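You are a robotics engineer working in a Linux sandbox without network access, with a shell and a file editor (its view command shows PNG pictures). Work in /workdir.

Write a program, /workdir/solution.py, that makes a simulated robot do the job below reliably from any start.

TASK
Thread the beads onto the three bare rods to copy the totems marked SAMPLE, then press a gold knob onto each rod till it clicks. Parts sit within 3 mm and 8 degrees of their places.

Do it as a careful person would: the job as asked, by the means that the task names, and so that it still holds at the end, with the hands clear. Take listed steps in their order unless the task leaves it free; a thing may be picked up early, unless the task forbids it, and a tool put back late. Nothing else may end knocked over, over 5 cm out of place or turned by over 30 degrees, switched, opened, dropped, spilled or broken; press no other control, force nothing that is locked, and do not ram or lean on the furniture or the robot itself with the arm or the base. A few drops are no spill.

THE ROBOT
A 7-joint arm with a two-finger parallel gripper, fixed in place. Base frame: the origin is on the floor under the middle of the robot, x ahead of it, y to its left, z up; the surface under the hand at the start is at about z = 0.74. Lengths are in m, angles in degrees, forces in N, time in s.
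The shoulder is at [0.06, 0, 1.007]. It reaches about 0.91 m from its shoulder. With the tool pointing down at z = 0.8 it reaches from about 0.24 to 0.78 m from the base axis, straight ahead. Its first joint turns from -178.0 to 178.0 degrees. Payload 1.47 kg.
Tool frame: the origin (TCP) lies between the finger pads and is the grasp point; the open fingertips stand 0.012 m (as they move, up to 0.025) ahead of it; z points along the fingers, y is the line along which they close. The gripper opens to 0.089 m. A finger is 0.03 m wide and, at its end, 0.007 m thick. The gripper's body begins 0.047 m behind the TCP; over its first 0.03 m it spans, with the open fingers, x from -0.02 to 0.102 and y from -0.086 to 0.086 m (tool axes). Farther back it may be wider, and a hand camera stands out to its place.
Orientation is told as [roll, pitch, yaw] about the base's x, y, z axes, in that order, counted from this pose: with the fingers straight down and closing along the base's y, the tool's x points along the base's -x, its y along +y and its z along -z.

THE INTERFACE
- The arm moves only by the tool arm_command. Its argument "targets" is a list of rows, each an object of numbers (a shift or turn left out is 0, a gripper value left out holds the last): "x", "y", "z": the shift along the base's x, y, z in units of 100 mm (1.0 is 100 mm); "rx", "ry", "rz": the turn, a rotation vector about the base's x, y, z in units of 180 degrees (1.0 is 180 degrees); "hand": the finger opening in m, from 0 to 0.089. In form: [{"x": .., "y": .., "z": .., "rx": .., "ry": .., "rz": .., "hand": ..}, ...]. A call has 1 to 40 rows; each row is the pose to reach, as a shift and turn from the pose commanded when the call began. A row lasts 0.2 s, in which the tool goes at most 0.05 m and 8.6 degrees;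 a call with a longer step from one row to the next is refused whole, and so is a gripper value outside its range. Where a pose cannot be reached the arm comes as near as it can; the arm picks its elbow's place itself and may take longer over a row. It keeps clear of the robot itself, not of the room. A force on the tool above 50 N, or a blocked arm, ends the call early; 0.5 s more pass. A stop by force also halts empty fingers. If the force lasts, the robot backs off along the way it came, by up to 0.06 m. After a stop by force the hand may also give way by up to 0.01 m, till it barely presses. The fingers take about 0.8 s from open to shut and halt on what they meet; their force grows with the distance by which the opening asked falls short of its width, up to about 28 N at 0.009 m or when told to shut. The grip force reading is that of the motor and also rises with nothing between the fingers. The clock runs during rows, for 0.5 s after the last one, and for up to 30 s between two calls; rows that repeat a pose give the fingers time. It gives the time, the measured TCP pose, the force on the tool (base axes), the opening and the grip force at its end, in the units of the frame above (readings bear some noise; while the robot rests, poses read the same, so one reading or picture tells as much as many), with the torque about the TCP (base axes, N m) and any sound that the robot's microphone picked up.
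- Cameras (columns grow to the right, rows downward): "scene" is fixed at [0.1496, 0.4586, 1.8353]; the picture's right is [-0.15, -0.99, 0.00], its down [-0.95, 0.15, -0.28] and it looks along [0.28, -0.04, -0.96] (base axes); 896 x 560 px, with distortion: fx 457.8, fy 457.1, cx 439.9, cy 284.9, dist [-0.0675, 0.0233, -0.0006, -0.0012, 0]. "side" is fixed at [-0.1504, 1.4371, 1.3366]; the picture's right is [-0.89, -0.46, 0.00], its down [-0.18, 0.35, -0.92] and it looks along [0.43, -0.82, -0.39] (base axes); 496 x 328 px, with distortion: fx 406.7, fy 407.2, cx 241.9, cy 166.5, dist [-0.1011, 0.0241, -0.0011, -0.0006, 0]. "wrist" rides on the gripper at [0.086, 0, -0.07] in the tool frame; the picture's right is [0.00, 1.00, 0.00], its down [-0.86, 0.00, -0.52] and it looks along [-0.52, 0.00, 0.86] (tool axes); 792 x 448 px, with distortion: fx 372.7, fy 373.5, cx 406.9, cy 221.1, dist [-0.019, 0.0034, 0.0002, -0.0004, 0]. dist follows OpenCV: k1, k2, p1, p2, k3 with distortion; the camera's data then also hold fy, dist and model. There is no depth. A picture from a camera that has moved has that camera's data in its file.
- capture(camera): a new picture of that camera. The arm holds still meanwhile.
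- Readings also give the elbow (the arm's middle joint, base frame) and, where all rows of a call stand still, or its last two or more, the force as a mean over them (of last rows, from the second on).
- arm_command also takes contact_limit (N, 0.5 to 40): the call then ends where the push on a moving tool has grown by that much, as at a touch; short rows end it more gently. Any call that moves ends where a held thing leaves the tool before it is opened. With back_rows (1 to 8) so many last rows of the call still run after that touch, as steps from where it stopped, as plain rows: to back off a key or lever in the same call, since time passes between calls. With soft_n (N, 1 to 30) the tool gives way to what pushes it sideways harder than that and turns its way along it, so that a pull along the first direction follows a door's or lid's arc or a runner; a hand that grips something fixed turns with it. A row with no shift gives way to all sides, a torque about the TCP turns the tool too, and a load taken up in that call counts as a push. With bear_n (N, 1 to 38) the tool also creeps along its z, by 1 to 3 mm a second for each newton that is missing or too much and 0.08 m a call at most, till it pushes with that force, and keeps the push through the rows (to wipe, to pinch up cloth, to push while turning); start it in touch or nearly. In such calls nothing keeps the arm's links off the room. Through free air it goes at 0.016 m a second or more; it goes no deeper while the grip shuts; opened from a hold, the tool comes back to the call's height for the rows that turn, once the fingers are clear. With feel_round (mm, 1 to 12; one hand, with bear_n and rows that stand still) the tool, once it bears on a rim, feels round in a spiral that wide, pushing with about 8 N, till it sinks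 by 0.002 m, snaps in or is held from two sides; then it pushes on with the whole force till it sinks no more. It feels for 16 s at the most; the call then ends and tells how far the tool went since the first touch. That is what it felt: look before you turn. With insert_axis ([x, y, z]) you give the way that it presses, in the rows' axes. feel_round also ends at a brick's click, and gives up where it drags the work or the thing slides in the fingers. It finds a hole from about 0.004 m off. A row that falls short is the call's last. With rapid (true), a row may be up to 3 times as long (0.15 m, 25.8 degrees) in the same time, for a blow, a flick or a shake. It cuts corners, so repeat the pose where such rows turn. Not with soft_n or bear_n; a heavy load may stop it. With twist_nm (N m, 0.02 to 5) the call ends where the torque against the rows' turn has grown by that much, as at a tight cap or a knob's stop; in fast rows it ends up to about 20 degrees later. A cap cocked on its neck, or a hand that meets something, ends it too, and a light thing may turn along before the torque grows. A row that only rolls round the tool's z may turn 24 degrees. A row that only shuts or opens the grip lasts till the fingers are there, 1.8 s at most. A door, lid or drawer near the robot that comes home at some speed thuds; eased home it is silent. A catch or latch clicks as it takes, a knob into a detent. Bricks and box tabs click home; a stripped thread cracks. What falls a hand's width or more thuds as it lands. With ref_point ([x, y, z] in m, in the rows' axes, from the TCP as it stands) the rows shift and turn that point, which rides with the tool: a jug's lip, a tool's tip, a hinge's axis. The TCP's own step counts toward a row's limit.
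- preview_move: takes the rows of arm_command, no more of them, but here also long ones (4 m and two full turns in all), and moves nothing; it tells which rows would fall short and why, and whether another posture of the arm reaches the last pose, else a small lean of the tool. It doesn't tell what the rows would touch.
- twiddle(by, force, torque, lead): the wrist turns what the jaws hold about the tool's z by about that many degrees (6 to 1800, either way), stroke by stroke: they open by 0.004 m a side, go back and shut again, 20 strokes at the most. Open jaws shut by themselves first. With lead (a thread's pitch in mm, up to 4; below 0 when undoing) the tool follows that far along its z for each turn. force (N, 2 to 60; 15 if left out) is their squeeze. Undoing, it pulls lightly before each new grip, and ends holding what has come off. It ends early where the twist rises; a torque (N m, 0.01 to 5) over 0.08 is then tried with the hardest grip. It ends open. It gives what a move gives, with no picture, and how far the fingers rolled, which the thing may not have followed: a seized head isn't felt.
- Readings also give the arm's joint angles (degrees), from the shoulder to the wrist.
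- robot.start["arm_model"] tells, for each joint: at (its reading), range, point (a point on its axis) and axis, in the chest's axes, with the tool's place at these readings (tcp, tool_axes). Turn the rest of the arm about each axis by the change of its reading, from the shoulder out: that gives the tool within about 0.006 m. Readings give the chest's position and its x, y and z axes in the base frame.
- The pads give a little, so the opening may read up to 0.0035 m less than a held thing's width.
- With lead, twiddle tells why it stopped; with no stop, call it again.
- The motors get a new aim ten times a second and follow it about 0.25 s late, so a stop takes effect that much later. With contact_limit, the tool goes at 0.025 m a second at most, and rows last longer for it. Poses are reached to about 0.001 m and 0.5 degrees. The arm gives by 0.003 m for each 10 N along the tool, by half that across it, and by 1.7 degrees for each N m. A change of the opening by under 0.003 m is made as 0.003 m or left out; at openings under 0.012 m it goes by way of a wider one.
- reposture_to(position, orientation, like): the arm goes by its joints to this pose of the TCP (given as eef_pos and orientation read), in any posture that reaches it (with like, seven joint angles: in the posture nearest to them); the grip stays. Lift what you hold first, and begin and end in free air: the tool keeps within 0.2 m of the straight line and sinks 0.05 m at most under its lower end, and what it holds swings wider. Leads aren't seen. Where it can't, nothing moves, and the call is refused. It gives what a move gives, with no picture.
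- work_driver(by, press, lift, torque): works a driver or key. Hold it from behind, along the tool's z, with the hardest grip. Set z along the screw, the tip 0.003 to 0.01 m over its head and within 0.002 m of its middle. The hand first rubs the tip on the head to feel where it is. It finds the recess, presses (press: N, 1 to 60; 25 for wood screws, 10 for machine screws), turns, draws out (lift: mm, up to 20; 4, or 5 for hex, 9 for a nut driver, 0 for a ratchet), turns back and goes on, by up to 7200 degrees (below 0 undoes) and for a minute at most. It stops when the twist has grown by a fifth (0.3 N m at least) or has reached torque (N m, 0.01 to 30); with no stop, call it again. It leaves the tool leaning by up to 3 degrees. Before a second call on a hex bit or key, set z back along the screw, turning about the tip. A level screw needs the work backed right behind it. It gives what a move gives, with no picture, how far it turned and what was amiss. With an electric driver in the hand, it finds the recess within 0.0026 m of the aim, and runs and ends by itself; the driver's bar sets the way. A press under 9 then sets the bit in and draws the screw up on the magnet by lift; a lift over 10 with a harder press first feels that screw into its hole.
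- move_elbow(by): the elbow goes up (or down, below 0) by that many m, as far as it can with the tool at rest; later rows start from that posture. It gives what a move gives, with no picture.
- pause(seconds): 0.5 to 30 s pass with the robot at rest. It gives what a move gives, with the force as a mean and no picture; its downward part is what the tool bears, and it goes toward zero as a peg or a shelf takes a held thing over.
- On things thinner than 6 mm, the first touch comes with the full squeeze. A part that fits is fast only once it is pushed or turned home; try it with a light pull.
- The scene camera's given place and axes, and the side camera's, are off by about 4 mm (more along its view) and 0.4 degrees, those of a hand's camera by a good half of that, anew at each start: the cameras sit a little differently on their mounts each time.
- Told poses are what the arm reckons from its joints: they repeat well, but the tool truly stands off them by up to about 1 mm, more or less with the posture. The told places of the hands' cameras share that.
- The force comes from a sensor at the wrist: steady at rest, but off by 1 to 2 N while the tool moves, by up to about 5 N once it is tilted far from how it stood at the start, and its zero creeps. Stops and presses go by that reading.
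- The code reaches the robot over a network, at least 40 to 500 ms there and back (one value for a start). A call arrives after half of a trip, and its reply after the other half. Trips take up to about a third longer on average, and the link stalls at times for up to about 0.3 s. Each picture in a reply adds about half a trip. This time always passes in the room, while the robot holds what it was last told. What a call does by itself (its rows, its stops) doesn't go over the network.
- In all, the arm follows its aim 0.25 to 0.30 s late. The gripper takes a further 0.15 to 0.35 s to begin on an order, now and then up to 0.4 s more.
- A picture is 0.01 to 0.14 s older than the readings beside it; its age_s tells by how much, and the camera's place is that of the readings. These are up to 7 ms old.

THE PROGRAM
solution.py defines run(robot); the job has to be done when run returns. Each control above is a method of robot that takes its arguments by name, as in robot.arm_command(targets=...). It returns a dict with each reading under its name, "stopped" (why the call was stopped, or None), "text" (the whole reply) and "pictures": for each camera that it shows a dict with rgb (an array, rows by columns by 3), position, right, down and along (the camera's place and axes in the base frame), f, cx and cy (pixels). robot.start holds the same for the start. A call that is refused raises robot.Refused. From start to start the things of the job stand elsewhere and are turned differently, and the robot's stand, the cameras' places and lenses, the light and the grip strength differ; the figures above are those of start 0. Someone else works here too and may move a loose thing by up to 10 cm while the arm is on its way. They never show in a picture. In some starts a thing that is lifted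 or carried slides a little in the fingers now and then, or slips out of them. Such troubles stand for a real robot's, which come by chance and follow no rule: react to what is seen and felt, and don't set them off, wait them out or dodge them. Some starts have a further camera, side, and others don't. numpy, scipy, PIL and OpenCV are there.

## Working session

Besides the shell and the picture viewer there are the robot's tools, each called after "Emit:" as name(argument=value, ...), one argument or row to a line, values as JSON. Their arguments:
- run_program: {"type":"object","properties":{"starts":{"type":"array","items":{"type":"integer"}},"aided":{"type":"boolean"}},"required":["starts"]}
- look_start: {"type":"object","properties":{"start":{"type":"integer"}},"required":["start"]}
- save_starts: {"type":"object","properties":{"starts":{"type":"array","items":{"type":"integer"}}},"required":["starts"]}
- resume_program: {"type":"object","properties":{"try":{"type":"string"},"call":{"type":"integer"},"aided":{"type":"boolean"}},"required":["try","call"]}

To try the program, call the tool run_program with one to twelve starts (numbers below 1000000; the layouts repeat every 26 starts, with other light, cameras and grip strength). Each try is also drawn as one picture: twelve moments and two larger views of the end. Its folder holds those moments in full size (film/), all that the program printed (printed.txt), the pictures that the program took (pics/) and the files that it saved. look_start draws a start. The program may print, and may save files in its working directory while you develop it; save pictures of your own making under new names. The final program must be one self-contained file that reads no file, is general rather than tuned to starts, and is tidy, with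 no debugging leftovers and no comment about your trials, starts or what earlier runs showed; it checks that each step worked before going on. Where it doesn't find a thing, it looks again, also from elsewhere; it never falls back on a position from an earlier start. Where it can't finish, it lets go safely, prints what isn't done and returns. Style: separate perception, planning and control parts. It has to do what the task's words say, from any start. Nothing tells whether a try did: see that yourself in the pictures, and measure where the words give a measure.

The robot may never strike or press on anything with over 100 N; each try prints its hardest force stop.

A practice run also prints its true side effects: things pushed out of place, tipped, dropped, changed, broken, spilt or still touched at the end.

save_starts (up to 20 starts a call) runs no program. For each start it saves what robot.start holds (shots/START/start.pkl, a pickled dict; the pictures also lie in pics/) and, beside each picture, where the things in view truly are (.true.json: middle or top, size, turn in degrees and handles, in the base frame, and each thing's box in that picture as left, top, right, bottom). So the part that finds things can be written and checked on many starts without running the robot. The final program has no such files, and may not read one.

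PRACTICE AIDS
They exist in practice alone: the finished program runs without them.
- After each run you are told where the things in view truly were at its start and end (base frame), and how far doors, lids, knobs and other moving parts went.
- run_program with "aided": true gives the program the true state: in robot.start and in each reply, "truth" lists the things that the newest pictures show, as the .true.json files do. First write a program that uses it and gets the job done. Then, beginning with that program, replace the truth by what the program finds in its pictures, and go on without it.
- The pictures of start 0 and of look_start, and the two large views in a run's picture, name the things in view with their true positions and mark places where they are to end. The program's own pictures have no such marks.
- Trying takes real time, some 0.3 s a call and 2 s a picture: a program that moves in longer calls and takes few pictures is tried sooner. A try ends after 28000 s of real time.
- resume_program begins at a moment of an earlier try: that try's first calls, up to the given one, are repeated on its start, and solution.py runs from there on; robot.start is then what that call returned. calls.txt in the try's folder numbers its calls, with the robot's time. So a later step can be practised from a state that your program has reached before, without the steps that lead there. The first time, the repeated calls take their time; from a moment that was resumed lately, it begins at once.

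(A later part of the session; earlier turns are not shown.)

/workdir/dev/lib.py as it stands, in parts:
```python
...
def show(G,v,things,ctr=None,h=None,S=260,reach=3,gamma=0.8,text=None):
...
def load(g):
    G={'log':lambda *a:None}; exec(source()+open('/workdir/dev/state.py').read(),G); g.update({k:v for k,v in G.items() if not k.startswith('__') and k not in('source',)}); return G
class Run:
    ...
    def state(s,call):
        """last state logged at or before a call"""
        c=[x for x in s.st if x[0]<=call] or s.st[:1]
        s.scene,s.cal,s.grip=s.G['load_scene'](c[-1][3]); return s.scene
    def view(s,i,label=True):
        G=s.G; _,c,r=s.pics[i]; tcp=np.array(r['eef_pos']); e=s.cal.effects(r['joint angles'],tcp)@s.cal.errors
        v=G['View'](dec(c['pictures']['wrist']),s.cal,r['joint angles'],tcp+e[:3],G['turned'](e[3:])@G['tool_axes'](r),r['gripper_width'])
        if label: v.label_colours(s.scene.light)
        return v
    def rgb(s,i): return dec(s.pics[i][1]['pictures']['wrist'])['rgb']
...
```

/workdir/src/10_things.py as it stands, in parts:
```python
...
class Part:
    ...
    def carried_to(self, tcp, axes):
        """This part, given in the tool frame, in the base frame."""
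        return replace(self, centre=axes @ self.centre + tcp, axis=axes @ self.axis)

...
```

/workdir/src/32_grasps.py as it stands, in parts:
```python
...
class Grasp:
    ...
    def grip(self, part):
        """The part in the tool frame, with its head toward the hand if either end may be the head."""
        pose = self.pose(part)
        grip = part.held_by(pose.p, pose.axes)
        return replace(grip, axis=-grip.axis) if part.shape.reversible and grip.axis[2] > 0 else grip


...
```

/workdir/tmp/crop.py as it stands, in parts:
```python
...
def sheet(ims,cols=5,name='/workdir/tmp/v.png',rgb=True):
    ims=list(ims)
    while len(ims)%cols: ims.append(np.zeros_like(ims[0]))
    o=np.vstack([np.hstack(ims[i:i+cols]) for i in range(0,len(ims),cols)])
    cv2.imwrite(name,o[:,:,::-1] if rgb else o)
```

```bash
cd /workdir && cat src/30_planning.py src/32_grasps.py; cat dev/state.py dev/rec.py dev/lib.py dev/exp.sh tmp/e.py tmp/c.py tmp/ed.py
```

```text
# ======================================================================================
# Planning: reach, clearance and routes
# ======================================================================================

UPPER_ARM, UPPER_ARM_KINK = 0.2977, 10.16
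FOREARM, FOREARM_KINK = 0.3512, 12.75
FLANGE_TO_TCP, WRIST_OFFSET = 0.247, 0.076
LINK_RADIUS = 0.08


@dataclass
class Posture:
    """The arm with its elbow up."""
    elbow: np.ndarray
    wrist: np.ndarray
    stretch: float  # from the shoulder to the wrist
    wrist_roll: float
    wrist_bend: float
    hand_roll: float

    @property
    def strain(self):
        """Zero with room to spare, and one at a limit of the reach or of a joint."""
        return max(0.0, (self.stretch - 0.618) / 0.02, (0.2 - self.stretch) / 0.03, (abs(self.wrist_roll) - 105) / 20,
                   (24 - self.wrist_bend) / 10, (self.wrist_bend - 140) / 10, (abs(self.hand_roll) - 150) / 15)

    @property
    def feasible(self):
        return self.strain < 1

    @property
    def joint_angles(self):
        outward = level(azimuth(self.wrist))
        upper, fore = (np.degrees(np.arctan2(link @ outward, link[2])) for link in (self.elbow - SHOULDER, self.wrist - self.elbow))
        upper, fore = upper - UPPER_ARM_KINK, fore % 360 + FOREARM_KINK
        return [float(a) for a in (azimuth(self.wrist), upper, 0, fore - upper, self.wrist_roll, self.wrist_bend, self.hand_roll)]


def posture_for(pose):
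    x, _, z = pose.axes.T
    wrist = flange = pose.p - FLANGE_TO_TCP * z
    for _ in range(8):
        stretch = np.linalg.norm(wrist - SHOULDER)
        outward, left = unit(wrist - SHOULDER), level(azimuth(wrist) + 90)
        along = min((stretch ** 2 + UPPER_ARM ** 2 - FOREARM ** 2) / (2 * stretch), UPPER_ARM)
        elbow = SHOULDER + along * outward + np.sqrt(max(UPPER_ARM ** 2 - along ** 2, 0)) * np.cross(outward, left)
        forearm = turned(left * np.radians(FOREARM_KINK)) @ unit(wrist - elbow)
        ahead = unit(forearm - (forearm @ z) * z + 1e-9)
        wrist = (wrist + 3 * (flange - WRIST_OFFSET * ahead)) / 4
    hinge = np.cross(ahead, z)
    wrist_roll = np.degrees(np.arctan2(np.cross(left, hinge) @ forearm, left @ hinge))
    hand_roll = np.degrees(np.arctan2(np.cross(ahead, x) @ z, ahead @ x))
    return Posture(elbow, wrist, stretch, wrist_roll, angle_between(forearm, z), wrap(hand_roll + pose.turn) - pose.turn)


def column(centre, r, low, high):
    """Points on an upright cylinder."""
    heights = np.linspace(low, high, int((high - low) / 0.01) + 2)
    return np.concatenate([circle(r, z, max(6, int(r * 600))) for z in heights]) + at_height(centre, 0)


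def slab(plate, half, low, high):
    """Points on the sides and the top of a block that lies along a plate."""
    xs, ys = (np.linspace(-h, h, int(h / 0.006) + 1) for h in half)
    top = np.array([[x, y, 0.0] for x in xs for y in ys])
    rim = top[(np.abs(top[:, :2]) > half - 1e-6).any(axis=1)]
    layers = [top + UP * high] + [rim + UP * z for z in np.arange(low, high, 0.015)]
    return plate.place(np.concatenate(layers) - UP * plate.centre[2])


@dataclass(eq=False)
class Room:
    """What the arm must keep clear of: points on the things, the table and the wall."""
    points: np.ndarray
    table: Table

    def clearance(self, pose, opening):
        """The least gap, up to 0.05 m, that the hand and the forearm leave."""
        axes, boxes, posture = pose.axes, hand_boxes(opening), posture_for(pose)
        corners = np.array([box_corners(*box) for box in boxes]) @ axes.T + pose.p
        gaps = [0.05, corners[-4:, :, 2].min() - TABLE_Z, self.table.from_wall(corners).min(),
                posture.wrist[2] - LINK_RADIUS - TABLE_Z]
        near = np.all((self.points > corners.min(axis=(0, 1)) - 0.05) & (self.points < corners.max(axis=(0, 1)) + 0.05), axis=1)
        local = ((self.points[near] - pose.p) @ axes)[:, None]
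        out = np.maximum(boxes[:, 0] - local, local - boxes[:, 1])
        gaps.append(np.min(np.linalg.norm(np.maximum(out, 0), axis=2) + np.minimum(out.max(axis=2), 0), initial=1.0))
        link = posture.elbow - posture.wrist
        share = np.clip((self.points - posture.wrist) @ link / (link @ link), 0, 1)[:, None]
        gaps.append(np.min(np.linalg.norm(self.points - posture.wrist - share * link, axis=1), initial=1.0) - LINK_RADIUS)
        return min(gaps)


def camera_pose(position, looking, tilt, twist=0.0):
    """The tool pose that puts the camera at a place, with the fingers toward `looking` and below its view."""
    pose = Pose.headed(position, looking + 180 + twist, tilt)
    return pose.moved_to(position - pose.axes @ CAMERA_SEAT)


def survey_poses(heading, side, shift=0.0):
    """A near and a far sweep that together show the table round this heading."""
    near = [(0.40, 1.10, 25, side * a) for a in (45, 0, -45)]
    far = [(0.56, 1.14, 50, side * a) for a in (-51, -17, 17, 51)]
    return [Pose(around_shoulder(r, np.clip(heading + a + shift, -112, 112), z), 0, tilt) for r, z, tilt, a in near + far]


def overview_pose(spot):
    """A view of the table round a spot."""
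    r, z, tilt = (0.40, 1.10, 25) if radius(spot) < 0.5 else (0.54, 1.12, 35)
    return Pose(around_shoulder(r, np.clip(azimuth(spot), -112, 112), z), 0, tilt)


def calibration_poses(spot, side):
    """Views of one spot from all round."""
    spot = around_shoulder(np.clip(radius(spot), 0.40, 0.52), azimuth(spot), 1.0)
    return [Pose(spot + UP * lift, side * turn, tilt)
            for turn, tilt, lift in ((-135, 0, 0.0), (-45, 10, 0.04), (45, 0, -0.02), (135, -15, 0.03))]


def sample_poses(sample, room):
    """Level views of the sample's front, the squarest first."""
    poses = []
    for aslant in (0, 15, -15, 30, -30, 42, -42):
        looking = sample.heading + 90 + aslant
        for twist in (0, 15, -15):
            pose = camera_pose(at_height(sample.centre, 1.02) - 0.29 * level(looking), looking, -52, twist)
            if abs(pose.turn) < 150 and posture_for(pose).feasible and room.clearance(pose, 0.0) > 0.025:
                poses.append(pose)
                break
    return poses


def room_of(scene, but=None, rod=None):
    """The room as the scene has it, without one loose part or one of the rods."""
    points = [slab(scene.sample, SAMPLE_HALF, TABLE_Z, SAMPLE_TOP), slab(scene.base, PLATE_HALF, TABLE_Z, PLATE_TOP)]
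    points += [part.cloud[::4] for part in scene.parts if part is not but]
    for index in range(3):
        points.append(column(scene.sample.rod(index), 0.03, SAMPLE_TOP, SAMPLE_TOP + SAMPLE_HEIGHT))
        if index != rod:
            height = PLATE_TOP + (scene.base.rod_lengths[index] or SAMPLE_HEIGHT)
            points.append(column(scene.base.rod(index), ROD_RADIUS, PLATE_TOP, height))
            points += [part.cloud[::4] + UP * 0.003 for part in scene.base.parts(index)]
    return Room(np.concatenate(points), scene.table)


TRAVEL_HEIGHTS = (0.99, 1.04, 1.09, 1.14)
TABLE_GAP = 0.0015  # under the fingertips when they grip
SIDE_GAP = 0.007  # between an open finger and the part
LOOK_BACK = 0.065  # from where a part gets its last look
NEST = 0.016  # the opening at which a knob's point nests between the fingertips
TURNS = np.arange(-135, 136, 15)


def cheapest(options, judge):
    """Of (effort, option) pairs, the option with the least effort plus penalty; None if all are ruled out."""
    best, least = None, np.inf
    for effort, option in sorted(options, key=lambda pair: pair[0]):
        if effort >= least:
            break
        cost = effort + judge(option)
        if cost < least:
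            best, least = option, cost
    return best


def hazard(room, poses, opening):
    """A penalty for poses that come close to something or to a limit; infinite if one touches or is out of reach."""
    strain = max(posture_for(pose).strain for pose in poses)
    gap = min(room.clearance(pose, opening) for pose in poses) if strain < 1 else 0.0
    return np.inf if gap < 0.002 else 3 * max(1 - gap / 0.016, 0) ** 2 + strain ** 2


def effort_of(pose, start):
    return abs(pose.turn) / 200 + abs(pose.turn - start.turn) / 300 + max(abs(pose.turn) - 110, 0) / 50


def raised(pose, z):
    """The pose at a travel height, drawn in as far as the reach demands."""
    for r in np.arange(max(radius(pose.p), 0.26), 0.26, -0.02):
        high = replace(pose, p=around_shoulder(r, azimuth(pose.p), max(z, pose.p[2])))
        if posture_for(high).stretch < 0.625:
            return high
    return replace(pose, p=around_shoulder(0.26, azimuth(pose.p), max(z, pose.p[2])))


def way_between(a, b, step=0.025):
    length, angle = a.span(b)
    return [a.blend(b, share) for share in np.linspace(0, 1, int(max(length / step, angle / 10)) + 2)[1:]]


def plan_route(room, start, goal, opening):
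    """Poses that lead from one pose up, over all things and down to another."""
    def judge(route):
        poses = [pose for a, b in zip(route, route[1:]) for pose in way_between(a, b, 0.04)]
        if not all(posture_for(pose).feasible for pose in poses[:-1]):
            return np.inf
        gap = min(room.clearance(pose, opening) for pose in poses)
        return np.inf if gap < 0.005 else 10 * max(1 - gap / 0.035, 0) ** 2

    options = []
    for z in TRAVEL_HEIGHTS:
        first, last = raised(start, z), raised(goal, z)
        middle = first.blend(last, 0.5)
        plain = [raised(Pose(around_shoulder(np.clip(radius(pose.p), 0.36, 0.52), azimuth(pose.p), pose.p[2]), pose.turn), z)
                 for pose in (first, middle, last)]
        options += [(10 * z + extra, [first, *via, last])
                    for extra, via in ((0, []), (0.7, plain[1:2]), (1.4, plain[::2]))]
    route = cheapest(options, judge)
    if not route:
        raise Trouble("no free way leads there")
    return route + [goal]


def opening_for(shape):
    return 2 * (shape.radius + SIDE_GAP)


def grasp_pose(part, heading, tilt):
    """The pose that has a part's waist between the pads, with their lowest corner just over the table."""
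    room = part.centre[2] - TABLE_Z - TABLE_GAP + 0.0005
    from_side = min(0.0152, 3 * room / (cosd(tilt) + 3 * abs(sind(tilt))))
    from_tip = (room - from_side * abs(sind(tilt))) / cosd(tilt)
    waist = np.array([np.sign(tilt) * (from_side - 0.0152), 0, fingertip(2 * part.shape.radius) - from_tip])
    pose = Pose.headed(part.centre, heading, tilt)
    return pose.shifted(UP * 0.0005 - pose.axes @ waist)


def backed_off(pose, by):
    """A pose on the line along which a grasp is approached and left."""
    return pose.shifted(by * unit(UP - pose.axes[:, 2]))


def grasp_hazard(room, grasp, opening):
    """The penalty for a grasp with its approach."""
    near = backed_off(grasp, LOOK_BACK)
    penalty = hazard(room, [grasp, backed_off(grasp, 0.015), backed_off(grasp, 0.04), near], opening)
    return penalty if penalty == np.inf else penalty + hazard(room, way_between(near, raised(near, TRAVEL_HEIGHTS[0])), opening)


def upright_pose(grip, foot, turn):
    """The pose that holds a part upright with its foot at a place."""
    x, y, z = grip.axis
    pose = Pose(foot, turn, np.degrees(np.arctan2(x, -z)), -np.degrees(np.arcsin(y)))
    return pose.shifted(-pose.axes @ grip.foot)


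def threading_depth(grip, free_length):
    """How far a held part can go down a rod before the fingers meet the stack or the rod meets the palm."""
    pad = box_corners((-0.0152, 0, -0.01), (0.0152, 0, fingertip(2 * grip.shape.radius)))
    to_stack = free_length - 0.002 + min(((pad - grip.foot) @ grip.axis).min(), 0)
    to_palm = (grip.foot[2] + 0.041) / max(-grip.axis[2], 0.1)
    return float(np.clip(min(to_stack, to_palm), 0.006, SOCKET_DEPTH - 0.002 if grip.shape is KNOB else 0.06))


def plan_threading(room, grip, base, index, start):
    """The best (turn of the hand, depth) for putting a held part on a rod, and its cost."""
    def judge(option):
        turn, depth = option
        poses = [upright_pose(grip, tip + UP * height, turn) for height in (-depth, -depth / 2, 0.0, 0.03, 0.06)]
        penalties[option] = hazard(room, poses, opening_for(grip.shape))
        return penalties[option]

    tip, deepest, penalties = base.tip(index), threading_depth(grip, base.free_length(index)), {}
    efforts = {(turn, depth): effort_of(Pose(tip, turn), start) + 25 * (deepest - depth)
               for turn in TURNS for depth in np.minimum(deepest, (0.06, 0.04, 0.016))}
    option = cheapest([(effort, option) for option, effort in efforts.items()], judge)
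    return (option, efforts[option] + penalties[option]) if option else (None, np.inf)


@dataclass
class Grasp:
    """A way to grasp a part: the hand's heading, counted from the part's own, and its tilt."""
    aslant: float
    tilt: float

    def pose(self, part):
        own = azimuth(part.centre) if part.upright else heading_of(-part.axis)
        return grasp_pose(part, own + self.aslant, self.tilt)

    def grip(self, part):
        """The part in the tool frame, with its head toward the hand if either end may be the head."""
        pose = self.pose(part)
        grip = part.held_by(pose.p, pose.axes)
        return replace(grip, axis=-grip.axis) if part.shape.reversible and grip.axis[2] > 0 else grip


def standing_grasps():
    return [(abs(tilt) / 20 + (tilt < 0) / 4, Grasp(turn, tilt))
            for tilt in (0, 10, -10, 15, 20, -18, 25, 30, 35, 42) for turn in TURNS]


def plan_grasp(scene, part, index, start):
    """The best grasp for taking a part to a rod, or None."""
    table_room, rod_room = room_of(scene, but=part), room_of(scene, but=part, rod=index)
    onward = {}

    def judge(grasp):
        grip = grasp.grip(part)
        lean = round(np.degrees(np.arctan2(grip.axis[0], -grip.axis[2])))
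        if lean not in onward:
            onward[lean] = plan_threading(rod_room, grip, scene.base, index, Pose(grip.centre))[1] if abs(lean) < 75 else np.inf
        return onward[lean] + (onward[lean] < np.inf and grasp_hazard(table_room, grasp.pose(part), opening_for(part.shape)))

    options = standing_grasps() if part.upright else [
        (abs(tilt - 48) / 20, Grasp(aslant, tilt)) for tilt in (54, 48, 42, 36, 30, 20, 10) for aslant in (0, 180)]
    return cheapest([(effort + effort_of(grasp.pose(part), start), grasp) for effort, grasp in options], judge)


def plan_lifting(scene, part, start):
    """The best grasp for just shifting a part, or None."""
    room = room_of(scene, but=part)
    options = standing_grasps() if part.upright else [
        (abs(tilt) / 20 + abs(aslant) / 8, Grasp(end + aslant, tilt))
        for tilt in (0, 10, -10, 20, -18, 28, 35, 42) for end in (0, 180) for aslant in (0, 15, -15, 30, -30, 45, -45)]
    return cheapest([(effort + effort_of(grasp.pose(part), start), grasp) for effort, grasp in options],
                    lambda grasp: grasp_hazard(room, grasp.pose(part), opening_for(part.shape)))


def plan_put_down(scene, grip, tilt, index, start):
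    """A pose that sets a held part down on a free spot from where it can be taken to a rod, or None."""
    room = room_of(scene)
    options = []
    for r in (0.36, 0.42, 0.48, 0.54):
        for heading in azimuth(scene.table.centre) + np.arange(-70, 71, 7):
            spot = around_shoulder(r, heading, TABLE_Z)
            free = min(np.linalg.norm((room.points - spot)[:, :2], axis=1).min(), scene.table.margin(spot), 0.12)
            if free > 0.045:
                effort = 2 * np.linalg.norm(spot - at_height(start.p, TABLE_Z)) + 20 * (0.12 - free)
                options += [(effort + abs(turn - start.turn) / 300, Pose(spot, turn, tilt)) for turn in (-105, -75, 75, 105)]
    for _, pose in sorted(options, key=lambda option: option[0])[:60]:
        pose = pose.shifted(UP * (TABLE_Z - grip.carried_to(pose.p, pose.axes).cloud[:, 2].min()))
        part = grip.carried_to(pose.p, pose.axes)
        if grasp_hazard(room, pose, opening_for(grip.shape)) < 0.5 and (index is None or plan_grasp(scene, part, index, pose)):
            return pose
    return None


def pressing_pose(top, turn, tilt):
    """The pose that has the point between the fingertips at a place."""
    pose = Pose(top, turn, tilt)
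    return pose.shifted(-fingertip(NEST) * pose.axes[:, 2])


def plan_pressing(room, top, start):
    """The most upright (turn, tilt) for pressing down on a place, or None."""
    return cheapest([(tilt / 3 + effort_of(Pose(top, turn), start), (turn, tilt)) for tilt in range(0, 41, 4) for turn in TURNS],
                    lambda option: hazard(room, [pressing_pose(top + UP * z, *option) for z in (-0.014, 0.02)], NEST))


def giving_way(axes, force):
    """By how much the arm must be told to go into something to push on it with this force."""
    return axes @ (np.array([0.00015, 0.00015, 0.0003]) * (force @ axes))

def dump_state(j):
    P=lambda p:(p.colour,p.shape.name,p.centre,p.axis); L=lambda b:(b.centre,b.heading,[[(c,s.name) for c,s in st] for st in b.stacks],b.rod_lengths); s=j.scene; a=j.arm; c=a.calibration
    return dict(model=c.model,errors=c.errors.copy(),certainty=c.certainty,light=s.light,table=(s.table.centre,s.table.heading),base=L(s.base),sample=L(s.sample),parts=[(P(p),d) for p,d in s.doubts.items()],
                grip=P(j.grip) if j.grip else None,tilt=j.tilt_at_pick,workplace=j.workplace,turn=a.pose.turn)
def load_scene(d):
    SH={s.name:s for s in (*BEAD_SHAPES,KNOB)}; P=lambda t:Part(t[0],SH[t[1]],t[2],t[3]); L=lambda t:Plate(t[0],t[1],[[(c,SH[s]) for c,s in st] for st in t[2]],t[3])
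    s=Scene(); s.light=d['light']; s.table=Table(*d['table']); s.base=L(d['base']); s.sample=L(d['sample']); s.doubts={P(p):x for p,x in d['parts']}
    c=Calibration(d['model']); c.errors=d['errors'].copy(); c.certainty=d['certainty']
    return s,c,P(d['grip']) if d['grip'] else None
def load_state(robot,d):
    robot.start['pictures']={'scene':dict(position=np.array(d['workplace'])+UP,along=-UP)}; robot.start['arm_model']=d['model']
    j=Job(robot); j.scene,j.arm.calibration,j.grip=load_scene(d); j.tilt_at_pick=d['tilt']
    j.arm.pose=Pose(j.arm.position,d['turn']); j.arm._adopt_measured_pose()
    return j


class Recorder:
    def __init__(s,robot):
        import pickle; s.r=robot; s.start=robot.start; s.Refused=robot.Refused; s.f=open('log.pkl','wb'); s.pk=pickle; s.n=0; s.pics=0; s.put('start',{},robot.start)
    def put(s,name,kw,r):
        r=dict(r); r.pop('text',None) if name=='arm_command' else None
        if r.get('pictures'): r['pictures']={k:dict(v,rgb=cv2.imencode('.png',v['rgb'],[cv2.IMWRITE_PNG_COMPRESSION,1])[1]) for k,v in r['pictures'].items()}
        s.pk.dump((name,kw,r),s.f); s.f.flush()
        if r.get('heard'): log('HEARD',r['heard'])
        if r.get('stopped') and not 'contact_limit' in kw: log('STOPPED',r['stopped'])
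        if 'clock' in r: s.clock=r['clock']
    def __getattr__(s,name):
        def call(**kw):
            s.n+=1; s.pics+=name=='capture'
            try: r=getattr(s.r,name)(**kw)
            except s.r.Refused as e:
                s.put(name,kw,{'refused':str(e)}); raise
            s.put(name,kw,r); return r
        return call
_run=run; _R=[]; _LOG=open('dev.txt','w')
def log(*a):
    R=_R[0] if _R else None
    print(f'c{R.n} p{R.pics-1} t{R.clock:.0f}' if R else '',*[np.round(x,4 if np.abs(x).max()<1.5 else 1) if isinstance(x,np.ndarray) else round(float(x),3) if isinstance(x,(float,np.floating)) else x for x in a],file=_LOG,flush=True)
    if _J and _J[0].scene.base and _J[0].scene.sample and _J[0].scene.table:
        import pickle; pickle.dump((R.n,R.pics-1,a[0],dump_state(_J[0])),_ST); _ST.flush()
_J=[]; _ST=open('states.pkl','wb'); _init=Job.__init__
def _keep(j,robot): _init(j,robot); _J[:]=[j]
Job.__init__=_keep
def run(robot):
    np.set_printoptions(suppress=True); _R.append(Recorder(robot)); _run(_R[0])
import sys,glob,pickle,json,cv2,numpy as np,time
sys.path.insert(0,'/workdir/tmp')
from crop import crop,sheet
np.set_printoptions(suppress=True,precision=4,linewidth=170)
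def readlog(run):
    f=open(glob.glob(f'/workdir/runs/{run}*/log.pkl')[0] if not run.startswith('/') else run+'/log.pkl','rb'); out=[]
    while True:
        try: out.append(pickle.load(f))
        except (EOFError,pickle.UnpicklingError): return out
def dec(p): return dict(p,rgb=cv2.imdecode(p['rgb'],1))
def shots(run):
    out=[]; last=None
    for n,kw,r in readlog(run):
        if 'eef_pos' in r: last=r
        if n=='capture': out.append((dec(r['pictures']['wrist']),last))
    return out
def truth(start):
    T={}
    for f in glob.glob(f'/workdir/shots/{start%26}/pics/*.true.json'):
        for t in json.load(open(f))['things']: T[t['name'].replace(' bead','')]=t
    return T
def source(): return ''.join(open(f).read() for f in sorted(glob.glob('/workdir/src/*.py')))
def mkviews(G,run,ids=None,mount=None,table=True):
    mount=np.zeros(6) if mount is None else mount
    S=shots(run); S=S if ids is None else [S[i] for i in ids]
    return [G['View'](p,mount,np.array(r['eef_pos']),G['tool_axes'](r),r['gripper_width']) for p,r in S]
PAL=np.array([[0,0,0],[50,50,50],[130,100,80],[140,140,160],[255,255,255],[255,0,0],[255,128,0],[255,255,0],[0,200,0],[0,80,255],[255,100,220]],np.uint8)
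def aim(run):
    c=readlog(run)[0][2]['pictures']['scene']; return c['position']+c['along']*(0.74-c['position'][2])/c['along'][2]
def show(G,v,things,ctr=None,h=None,S=260,reach=3,gamma=0.8,text=None):
    C=[c for t in things for c in t.contours(v,reach)]; allp=np.concatenate([c[1] for c in C])
    ctr=(allp.min(0)+allp.max(0))/2 if ctr is None else ctr; h=np.ptp(allp,axis=0).max()*0.62+2 if h is None else h
    im=crop((255*(v.rgb/255.)**gamma).astype(np.uint8),ctr[0],ctr[1],h,S).copy(); T=lambda x:tuple(np.round(((x-ctr+h)*S/(2*h)-0.5)*16).astype(int))
    for p in allp: cv2.circle(im,T(p),8,(0,255,255),-1,cv2.LINE_AA,4)
    for t in things:
        P,N,O=G['measure_edges'](v,t,reach); k=~np.isnan(O)
        for p in v.project(P[k])+N[k]*O[k,None]: cv2.circle(im,T(p),8,(255,0,0),-1,cv2.LINE_AA,4)
    if text: cv2.putText(im,text,(3,14),0,0.45,(255,255,0),1)
    return im
def states(run):
    f=open(glob.glob(f'/workdir/runs/{run}*/states.pkl')[0],'rb'); out=[]
    while True:
        try: out.append(pickle.load(f))
        except EOFError: return out
def load(g):
    G={'log':lambda *a:None}; exec(source()+open('/workdir/dev/state.py').read(),G); g.update({k:v for k,v in G.items() if not k.startswith('__') and k not in('source',)}); return G
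class Run:
    def __init__(s,G,run):
        s.G=G; s.L=readlog(run); s.st=states(run); s.name=run; s.pics=[]; last=None
        for i,(n,kw,r) in enumerate(s.L):
            if 'eef_pos' in r: last=r
            if n=='capture': s.pics.append((i,r,last))
    def state(s,call):
        """last state logged at or before a call"""
        c=[x for x in s.st if x[0]<=call] or s.st[:1]
        s.scene,s.cal,s.grip=s.G['load_scene'](c[-1][3]); return s.scene
    def view(s,i,label=True):
        G=s.G; _,c,r=s.pics[i]; tcp=np.array(r['eef_pos']); e=s.cal.effects(r['joint angles'],tcp)@s.cal.errors
        v=G['View'](dec(c['pictures']['wrist']),s.cal,r['joint angles'],tcp+e[:3],G['turned'](e[3:])@G['tool_axes'](r),r['gripper_width'])
        if label: v.label_colours(s.scene.light)
        return v
    def rgb(s,i): return dec(s.pics[i][1]['pictures']['wrist'])['rgb']
    def truth(s,i): return {t['name'].replace(' bead',''):t for t in (s.pics[i][1].get('truth') or [])}
#!/bin/bash
# exp.sh file run call : builds solution.py with an experiment(j) that starts from the logged state
cd /workdir; python3 - "$2" "$3" <<'P'
import sys; sys.path.insert(0,'dev')
from lib import *
pickle.dump([x for x in states(sys.argv[1]) if x[0]<=int(sys.argv[2])][-1][3],open('/workdir/states/exp.pkl','wb'))
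P
(cat src/*.py dev/state.py; cat $1; echo "
def run(robot):
    import pickle; experiment(load_state(robot,pickle.load(open('/workdir/states/exp.pkl','rb'))))"; cat dev/rec.py) > solution.py; python3 -m py_compile solution.py
"""Compact digest of dev logs: one token per part, details only around troubles."""
import sys,glob,re
for d in sorted(glob.glob(f'/workdir/runs/{sys.argv[1]}*')):
    print('==',d.split('/')[-1]); out=''; peak=0
    for l in open(d+'/dev.txt'):
        l=re.sub(r' +',' ',l.strip()).replace('[ ','[').replace(' ]',']').replace('np.int64',''); h=l.split(' ',3); b=h[3]; w=b.split(); k=w[0]; at=h[0]+h[1]
        num=lambda s:[float(x) for x in re.findall(r'-?\d+\.?\d*(?:e-?\d+)?',s)]
        if k=='pick': out+=f' {w[1][:2]}{w[2][:3]}'+(f'(t{num(b)[-1]:.0f})' if num(b)[-1] else '')
        elif k=='sunk':
            n=num(b); F=n[1:3]
            out+=('.' if max(map(abs,F))<1.5 else f'[{F[0]:.0f},{F[1]:.0f}]') if w[1]=='True' else f'[{at} STOP {n[0]:.1f}]'
        elif k=='step': peak=max(peak,num(b)[3])
        elif k=='held':
            n=num(b)
            if n[1]<n[0]: out+=f'<{at} free {n[2]:.1f}>'
        elif k=='entered':
            n=num(b); out+=(f'{{{n[0]:.0f}:{n[1]},{n[2]} {peak:.0f}N}}' if max(map(abs,n[1:]))>0.55 or peak>2.5 else ''); peak=0
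        elif k=='base':
            n=num(b)
            if n[-1]>0.85 or max(map(abs,n[:2]))>1.5: out+=f'<{at} base {n[0]:.1f} {n[1]:.1f} m{n[2]:.2f}>'
        elif k=='line':
            n=num(b)
            if n[4]>0.65 or n[5]>3 or n[6]>4: out+=f'<{at} fit {n[4]:.2f} off {n[5]:.1f} {n[6]:.0f}>'
        elif k=='on':
            n=num(b)
            if n[0]<0.5: out+=f'<{at} on {n[0]:.2f} {n[1]:.2f}>'
        elif k=='sample':
            ok=b.count("['green bell', 'white ball', 'pink disc', 'yellow barrel', 'blue diamond'], ['blue bell', 'yellow disc', 'red ball', 'white disc', 'green barrel', 'pink diamond', 'blue disc'], ['orange bell', 'blue barrel', 'white diamond', 'green disc', 'yellow ball']")
            out+=f' sample ok' if ok else f'\n {at} {b}\n'
        elif k in('gripped','->','calibration') or 'left the tool' in b and k=='STOPPED': pass
        elif k=='ELBOW': out+='^'
        elif k=='put': out+=' put'
        elif k=='HEARD': out+=' '+b[6:] if 'snap' in b else f'\n {at} {b}'
        elif k in('press','pressed'): out+=f' {k}'+' '.join(f'{x:.0f}' if abs(x)>9.5 else f'{x:.1f}' for x in num(b)[:(2 if k=='press' else 6)])+('' if k=='pressed' or 'True' in b else ' NOTOUCH')
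        else: out+=f'\n {at} {b[:150]}'
    print(out)
"""calls: run c1 c2 ..."""
import sys; sys.path.insert(0,'dev')
from lib import *
L=readlog(sys.argv[1])
for i in map(int,sys.argv[2:]):
    n,kw,r=L[i]; t=kw.get('targets',[{}])
    print(i,n,len(t),{k:round(v,3) for k,v in t[-1].items()},{k:v for k,v in kw.items() if k!='targets'},{k:(v[:170] if isinstance(v,str) else v) for k,v in r.items() if k not in('truth','pictures','elbow','chest position','chest axes','clock','text','torque','grip_force') and v is not None})
def sub(f,a,b,n=1):
    f='/workdir/src/'+[x for x in __import__('os').listdir('/workdir/src') if x.startswith(f)][0]
    s=open(f).read(); assert s.count(a)>=1,(f,a); open(f,'w').write(s.replace(a,b) if n==0 else s.replace(a,b,n))
def between(f,a,b,new):
    f='/workdir/src/'+[x for x in __import__('os').listdir('/workdir/src') if x.startswith(f)][0]
    s=open(f).read(); i=s.index(a); j=s.index(b,i) if b else len(s); open(f,'w').write(s[:i]+new+s[j:])
```

```bash
cd /workdir && python3 tmp/c.py 018_start81 0 1 2 | cut -c1-900; python3 tmp/e.py 018; ls runs/018_start86*/ runs/018_start86*/film; cat tmp/crop.py
```

```text
0 start 1 {} {} {'eef_pos': [0.1355, 0.3824, 1.0462], 'orientation': [0.0, 0.0, 0.0], 'ft_force': [0.0, 0.0, 0.0], 'gripper_width': 0.0889, 'joint angles': [79.1, -17.3, -0.2, 121.6, -0.1, 75.7, -101.1], 'arm_model': {'at': [79.13, -17.35, -0.24, 121.64, -0.1, 75.7, -101.1], 'range': [[-175.0, 175.0], [-116.0, 118.0], [-175.0, 175.0], [-3.0, 181.0], [-175.0, 175.0], [-95.0, 178.0], [-175.0, 175.0]], 'point': [[0.06, 0.0, 0.0], [0.06, 0.0, 0.0], [0.0435, -0.0858, 0.2797], [0.0532, -0.0366, 0.2953], [0.1207, 0.3078, 0.2859], [0.1207, 0.3078, 0.2859], [0.1354, 0.3824, 0.1889]], 'axis': [[0.0, 0.0, 1.0], [-0.9821, 0.1886, 0.0], [-0.0562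, -0.2929, 0.9545], [-0.9813, 0.1924, 0.0012], [0.1862, 0.951, -0.2468], [-0.9814, 0.192, -0.0004], [0.0004, 0.0001, -1.0]], 'slides': [False, False, False, False, False, False, False], 'tcp': [0.1354, 0.3824, 0.0391], 'tool_axes': [[-1.0, -0.0005, -0.0004], [
1 arm_command 4 {'x': 0.0, 'y': 0.0, 'z': 0.738, 'rx': 0.0, 'ry': 0.0, 'rz': -0.0, 'hand': 0.0} {} {'eef_pos': [0.1354, 0.3829, 1.1203], 'orientation': [-0.1, -0.2, 0.0], 'ft_force': [-0.6, -0.5, -0.5], 'gripper_width': 0.0, 'joint angles': [78.5, -16.1, 0.4, 108.3, -0.1, 87.8, -101.1], "joints allow a turn about the tool's z of": [290.0, -80.0]}
2 reposture_to 1 {} {'position': [-0.08984263736636483, 0.370873541826715, 1.1], 'orientation': [6.3611093629270335e-15, 24.999999999999996, -68.0], 'like': [112.00000002184646, -34.8126981186836, 0.0, 135.2496562315572, 4.174643740657387e-08, 54.56326079844814, -6.517541351058753e-08]} {'refused': 'it found no way there; nothing moved'}
== 018_start100
^^ sample ok grbel(t25)<c44p14 free -1.4>[c51p14 STOP 54.5] whbal(t25).<c77p19 on 0.36 0.88> pidis(t25). yebar(t25). bldia(t25). blbel(t10).
 c159p34 HEARD thud yedis(t10). rebal(t10)<c193p42 free 1.8>. whdis(t10)<c214p46 fit 1.05 off 3.6 9><c216p47 fit 0.97 off 2.2 1>[c224p47 STOP 18.8] grbar(t10){5:-0.2,-0.2 3N}. pidia(t15)<c261p55 fit 0.80 off 4.3 11><c264p56 fit 0.66 off 0.4 2>{5:-1.1,0.4 3N}[5,0] bldis(t10)<c286p60 fit 0.95 off 4.1 8><c288p61 fit 0.99 off 0.5 1>. orbel.
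 c318p65 HEARD thud blbar(t15){6:-0.6,0.1 4N}. whdia. grdis. yebal{6:-0.1,-0.6 2N}. gokno(t54){5:-0.6,-0.1 1N} press0.0 20 snap pressed-0.4 0.4 -2.5 0.1 0.4 15 gokno(t48){4:0.8,0.3 1N} press0.0 4.0 snap pressed-0.1 0.4 -2.6 -2.4 0.4 16 gokno(t10) put gokno(t48)^ press0.0 0.0 snap pressed0.2 0.3 -2.4 -1.8 0.1 17
== 018_start56
^ sample ok grbel{5:0.9,0.0 0N}. whbal{4:0.6,0.1 1N}.<c72p18 on 0.34 0.88> pidis. yebar{4:1.3,-0.1 1N}. bldia. orbel^. blbar. whdia. grdis. yebal[c240p49 STOP 23.7] blbel.
 c263p53 HEARD thud yedis. rebal. whdis{4:0.3,-0.8 1N}. grbar. pidia{5:-0.6,0.3 4N}. bldis. gokno(t48){6:1.4,0.5 3N} press0.0 0.0 snap pressed-0.2 -0.4 -2.5 -3.6 -0.5 16 gokno(t48){5:1.4,0.3 2N} press0.0 0.0 snap pressed0.1 0.1 -2.2 -0.1 -0.4 16 gokno put^ gokno(t42){4:0.9,0.8 2N} press0.0 0.0 snap pressed0.3 0.3 -2.1 -0.5 0.4 15
== 018_start81

 c2p-1 GIVEN UP all it found no way there; nothing moved
== 018_start86
^^<c30p10 base 2.4 -4.4 m0.34> sample ok orbel(t30){4:0.8,-0.3 0N}.
 c52p14 HEARD thud blbar(t25). whdia(t25){5:0.8,-0.1 1N}. grdis(t30). yebal(t30){4:1.3,0.1 0N}. blbel(t15).
 c159p34 HEARD thud yedis(t15)<c172p38 fit 0.88 off 3.0 7><c174p39 fit 0.90 off 0.7 0>{4:0.7,0.4 0N}[3,1] rebal(t15)<c195p43 free 2.3>. whdis(t15)<c216p47 fit 0.86 off 2.3 7><c218p48 fit 0.78 off 0.3 0>{4:1.1,0.1 2N}. grbar(t15){4:0.7,0.2 1N}. pidia(t15)<c260p56 fit 0.74 off 3.1 9>[4,0] bldis(t15)<c283p61 fit 0.88 off 2.4 6><c285p62 fit 0.95 off 0.1 1>[2,0] grbel(t15){5:1.6,0.6 2N}. whbal. pidis. yebar. bldia. gokno(t48)
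 c412p85 HEARD thud
 c412p85 TROUBLE stopped in row 23: the held thing left the tool; the commanded pose is now the measured one
 c412p85 LOST [0.4095 0.3852 0.9903] press0.0 24 NOTOUCH press0.0 24 NOTOUCH press0.0 24 NOTOUCH
 c435p89 GIVEN UP 2 the knob did not click gokno(t48){6:0.9,-0.7 4N} press0.0 8.0 snap pressed-0.2 -0.4 -2.4 -0.9 -0.4 17 gokno put gokno(t42)
 c495p98 TROUBLE stopped in row 4: the held thing left the tool; the commanded pose is now the measured one
 c495p98 LOST [0.455 0.3882 0.8304] gokno(t48)
 c506p100 HEARD thud
 c506p100 TROUBLE stopped in row 9: the held thing left the tool; the commanded pose is now the measured one
 c506p100 LOST [0.4818 0.275 0.9895]<c511p101 on 0.00 1.73> gokno(t48)^<c523p104 free -1.5><c523p104 fit 0.17 off 4.7 11>{5:0.8,-0.4 2N} press0.0 0.0 snap pressed0.1 -0.2 -2.5 -2.0 -0.8 18
runs/018_start86/:
calls.txt
dev.txt
film
film.png
log.pkl
pics
printed.txt
solution.py
states.pkl

runs/018_start86/film:
00_0s.png
01_23s.png
02_101s.png
03_130s.png
04_165s.png
05_213s.png
06_303s.png
07_375s.png
08_464s.png
09_577s.png
10_788s.png
11_883s.png
import sys,pickle,glob,cv2,numpy as np
def load(run,i):
    return pickle.load(open(glob.glob(f'/workdir/runs/{run}*/snap_{i:03d}_*.pkl')[0],'rb'))
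def crop(im,u,v,h,S=300):
    M=np.array([[2*h/S,0,u-h+h/S],[0,2*h/S,v-h+h/S]])
    return cv2.warpAffine(im,M,(S,S),flags=cv2.INTER_CUBIC|cv2.WARP_INVERSE_MAP)
def sheet(ims,cols=5,name='/workdir/tmp/v.png',rgb=True):
    ims=list(ims)
    while len(ims)%cols: ims.append(np.zeros_like(ims[0]))
    o=np.vstack([np.hstack(ims[i:i+cols]) for i in range(0,len(ims),cols)])
    cv2.imwrite(name,o[:,:,::-1] if rgb else o)
```

```bash
cd /workdir && cat > tmp/a.py <<'E'
import sys; sys.path.insert(0,'dev')
from lib import *
G=load(globals())
R=Run(G,'018_start86')
print(R.pics[47][1]['truth'][:2])
ims=[]
for c,p in ((216,47),(218,48),(260,56),(283,61),(172,38)):
    R.state(c); v=R.view(p); part=R.grip.carried_to(v.tcp,v.tool_axes)
    ims.append(show(G,v,[part],S=330,text=f'{p}'))
R.state(420); v=R.view(86); ims.append(cv2.resize(v.rgb[:,172:620],(330,330)))
sheet(ims,3)
E
python3 tmp/a.py; grep -n "c41[0-9]\|c42[0-9]" runs/018_start86/dev.txt | head -20
```

```text
[{'name': 'totem base', 'centre': [0.737, 0.215, 0.829], 'size': [0.25, 0.08, 0.178], 'yaw': -136.0, 'tilt': 0, 'foot_top_z': [0.74, 0.918]}, {'name': 'green bell bead', 'centre': [0.318, 0.656, 0.752], 'size': [0.048, 0.048, 0.024], 'yaw': -6.0, 'tilt': 0, 'foot_top_z': [0.74, 0.764]}]
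249:c410 p85 t659 gripped [0.3227 0.4323 0.7523] 0.025 [-0.5 -0.6 -0.4]
250:c412 p85 t660 HEARD thud
251:c412 p85 t660 STOPPED stopped in row 23: the held thing left the tool; the commanded pose is now the measured one
252:c412 p85 t666 TROUBLE stopped in row 23: the held thing left the tool; the commanded pose is now the measured one
253:c412 p85 t666 LOST [0.4095 0.3852 0.9903]
254:c417 p86 t674 base [-0.4842  0.3928] 0.565
255:c417 p86 t674 on the rod 0.762 1.084
256:c419 p87 t676 base [-0.25   -0.1353] 0.497
257:c421 p87 t680 press (np.int64(0), 24) False [ -0.2   0.2 -14.3] [-0.9 -0.1 -0.4]
258:c425 p88 t684 base [0.1165 0.087 ] 0.499
259:c427 p88 t688 press (np.int64(0), 24) False [ -0.   -0.1 -14.2] [-0.4 -0.1 -0.5]
```

View /workdir/tmp/v.png

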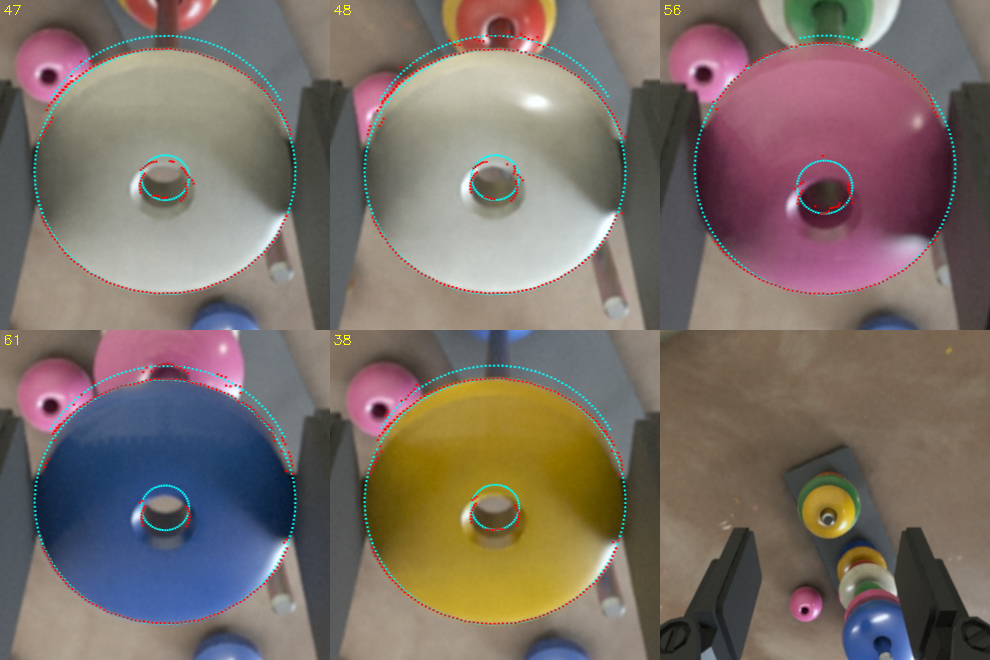

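```bash
cd /workdir && cat tmp/held.py; grep -n "pick gold\|gripped\|LOST\|put down" runs/018_start86/dev.txt | tail -19 | cut -c1-150; python3 tmp/c.py 018_start86 410 411 412 494 495 504 505 506| cut -c1-520
```

```text
import sys; sys.path.insert(0,'dev')
from lib import *
import re,collections
G=load(globals()); ims=[]
def cases(pattern):
    for d in sorted(glob.glob(f'/workdir/runs/{pattern}*')):
        run=d.split('/')[-1]; R=Run(G,run); lines=open(d+'/dev.txt').read().split('\n'); sunk={int(l.split()[0][1:]):l for l in lines if ' sunk ' in l}
        for a,b in zip(R.st,R.st[1:]):
            pass
        last=None
        for k,x in enumerate(R.st):
            if x[2]=='gripped': last=k
            if x[2] in('put down','TROUBLE'): last=None
            if x[2]=='base' and last is not None and x[3]['grip'] is not None and x[1]==R.st[last][1]+1:
                prior=[y for y in R.st[last+1:k]]; R.state(x[0]); v=R.view(x[1]); g=x[3]['grip']; fit=R.grip
                # grasp-time estimate
                c=R.st[last]; p=[Part(t[0],fit.shape,t[2],t[3]) for t,_ in c[3]['parts'] if t[:2]==g[:2]]; r=R.L[c[0]][2]; tcp=np.array(r['eef_pos']); cal=G['load_scene'](c[3])[1]; e=cal.effects(r['joint angles'],tcp)@cal.errors
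                tcp=tcp+e[:3]; ax=turned(e[3:])@tool_axes(r); p=min(p,key=lambda p:np.linalg.norm(p.centre-tcp)); old=p.held_by(tcp,ax); old.centre=old.centre*[1,0,1]; old.axis=unit(old.axis*[1,0,1])
                s=sunk.get(x[0]+2,''); n=re.findall(r'-?\d+\.?\d*(?:e-?\d+)?',s.split('sunk')[-1]); F=('STOP' if 'False' in s else f'{float(n[1]):.0f},{float(n[2]):.0f}') if s else ''
                yield run,R,v,old,F; last=None
if __name__=='__main__':
    T=collections.defaultdict(list)
    for run,R,v,old,F in cases(sys.argv[1]):
        fit,err=fit_held(v,old); ray=unit(old.centre-CAMERA_SEAT); d=(fit.centre-old.centre)*1000; ac=np.array([ray[2],0,-ray[0]])
        T[old.shape.name].append(f'{run[-2:]}{old.colour[:2]} {d@ray:.1f}/{d@ac:.1f}/{d[1]:.1f}/{np.degrees(np.cross(old.axis,fit.axis)[1]):.0f}°[{F}]')
        if old.shape is KNOB: ims.append(show(G,v,[fit.carried_to(v.tcp,v.tool_axes)],S=240,text=run[-2:]+' '+F))
    for k in T: print(k,' '.join(T[k]))
    sheet(ims,5)
208:c345 p73 t571 gripped [0.6445 0.0555 0.746 ] 0.051 [-0.4 -0.2 -0.4]
222:c367 p77 t600 gripped [0.3689 0.0959 0.754 ] 0.03 [-0.4  0.3  0.1]
236:c389 p81 t630 gripped [0.5182 0.109  0.752 ] 0.045 [-0.3  0.  -0.1]
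248:c403 p83 t646 pick gold knob [0.3228 0.4315 0.7523] turn -119.631 tilt 48
249:c410 p85 t659 gripped [0.3227 0.4323 0.7523] 0.025 [-0.5 -0.6 -0.4]
253:c412 p85 t666 LOST [0.4095 0.3852 0.9903]
263:c436 p89 t699 pick gold knob [0.5495 0.2587 0.7523] turn -43.473 tilt 48
264:c443 p91 t712 gripped [0.5493 0.2578 0.7523] 0.025 [-0.5 -0.1 -0.4]
282:c473 p94 t751 pick gold knob [0.4645 0.2422 0.7523] turn -23.167 tilt 0
283:c480 p96 t762 gripped [0.4645 0.2428 0.7523] 0.025 [-0.4  0.   0. ]
284:c481 p96 t764 put down [0.4629 0.2609 0.7662] turn -75.0 tilt 0
285:c487 p96 t775 pick gold knob [0.4191 0.3944 0.7523] turn 128.149 tilt 42
286:c494 p98 t792 gripped [0.4201 0.3946 0.7523] 0.025 [-0.4  0.8 -0.7]
289:c495 p98 t794 LOST [0.455  0.3882 0.8304]
290:c497 p98 t796 pick gold knob [0.4632 0.2625 0.7523] turn -75.519 tilt 48
291:c504 p100 t813 gripped [0.4626 0.2617 0.7523] 0.025 [-0.6  0.  -0.7]
295:c506 p100 t817 LOST [0.4818 0.275  0.9895]
298:c511 p101 t824 pick gold knob [0.5042 0.4365 0.7523] turn -95.958 tilt 48
299:c518 p103 t841 gripped [0.5057 0.4343 0.7523] 0.025 [-0.7  1.3 -0.7]
410 arm_command 1 {'hand': 0.0} {} {'eef_pos': [0.3161, 0.4442, 0.7695], 'orientation': [0.1, 48.1, 119.7], 'ft_force': [-0.5, -0.6, -0.4], 'mean force': [-0.51, -0.52, -0.44], 'gripper_width': 0.0248, 'joint angles': [77.9, 50.7, -4.7, 81.2, -28.7, 85.8, 146.2], "joints allow a turn about the tool's z of": [60.0, -340.0]}
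411 arm_command 4 {'x': -0.13, 'y': 0.229, 'z': 0.594, 'rx': 0.0, 'ry': -0.0, 'rz': -0.0} {} {'eef_pos': [0.3034, 0.4667, 0.8293], 'orientation': [0.1, 47.8, 119.3], 'ft_force': [-0.2, -0.6, -0.6], 'gripper_width': 0.0248, 'joint angles': [79.6, 48.7, -4.7, 74.3, -27.5, 94.4, 143.4], "joints allow a turn about the tool's z of": [80.0, -330.0]}
412 arm_command 40 {'x': 2.413, 'y': -2.781, 'z': 1.611, 'rx': 0.255, 'ry': -0.235, 'rz': -0.742} {} {'stopped': 'stopped in row 23: the held thing left the tool; the commanded pose is now the measured one', 'eef_pos': [0.4094, 0.3852, 0.9905], 'orientation': [-0.1, -0.2, -163.3], 'ft_force': [-0.9, 0.2, 0.0], 'gripper_width': 0.0, 'joint angles': [49.9, 8.9, -2.4, 102.2, 0.7, 69.0, 30.7], "joints allow a turn about the tool's z of": [140.0, -210.0], 'heard': 'thud', 'stopped in row 23': 'the held thing left the to
494 arm_command 1 {'hand': 0.0} {} {'eef_pos': [0.4314, 0.3926, 0.7701], 'orientation': [-0.1, 42.1, -10.7], 'ft_force': [-0.4, 0.8, -0.7], 'mean force': [-0.51, 0.68, -0.86], 'gripper_width': 0.0248, 'joint angles': [32.5, 52.4, 2.8, 75.6, 26.4, 84.7, -144.8], "joints allow a turn about the tool's z of": [330.0, -70.0]}
495 arm_command 4 {'x': 0.23, 'y': -0.043, 'z': 0.608, 'rx': 0.0, 'ry': -0.0, 'rz': -0.0} {} {'stopped': 'stopped in row 4: the held thing left the tool; the commanded pose is now the measured one', 'eef_pos': [0.4549, 0.3883, 0.8307], 'orientation': [0.0, 41.8, -10.8], 'ft_force': [-0.6, 1.0, -1.0], 'gripper_width': 0.0, 'joint angles': [30.4, 50.6, 3.4, 68.4, 25.1, 93.1, -141.8], "joints allow a turn about the tool's z of": [330.0, -40.0], 'stopped in row 4': 'the held thing left the tool; the commanded pose is n
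504 arm_command 1 {'hand': 0.0} {} {'eef_pos': [0.4531, 0.2707, 0.7691], 'orientation': [-0.1, 47.9, 136.3], 'ft_force': [-0.6, 0.0, -0.7], 'mean force': [-0.56, -0.14, -0.62], 'gripper_width': 0.0248, 'joint angles': [38.4, 29.8, 15.3, 120.8, -67.2, 62.9, 146.6], "joints allow a turn about the tool's z of": [30.0, -320.0]}
505 arm_command 4 {'x': -0.192, 'y': 0.182, 'z': 0.595, 'rx': -0.0, 'ry': -0.0, 'rz': 0.0} {} {'eef_pos': [0.4336, 0.289, 0.8289], 'orientation': [-0.1, 47.9, 136.3], 'ft_force': [0.0, 0.2, -0.8], 'gripper_width': 0.0248, 'joint angles': [39.7, 22.0, 18.3, 121.3, -60.2, 67.9, 140.9], "joints allow a turn about the tool's z of": [30.0, -320.0]}
506 arm_command 21 {'x': 2.453, 'y': -1.508, 'z': 1.612, 'rx': 0.48, 'ry': 0.281, 'rz': -0.131} {} {'stopped': 'stopped in row 9: the held thing left the tool; the commanded pose is now the measured one', 'eef_pos': [0.4817, 0.275, 0.9896], 'orientation': [-0.1, 29.4, 130.5], 'ft_force': [-0.7, 0.7, -0.8], 'gripper_width': 0.0, 'joint angles': [30.7, 6.7, 15.6, 108.8, -33.0, 71.2, 108.3], "joints allow a turn about the tool's z of": [60.0, -280.0], 'heard': 'thud', 'stopped in row 9': 'the held thing left the tool;
```

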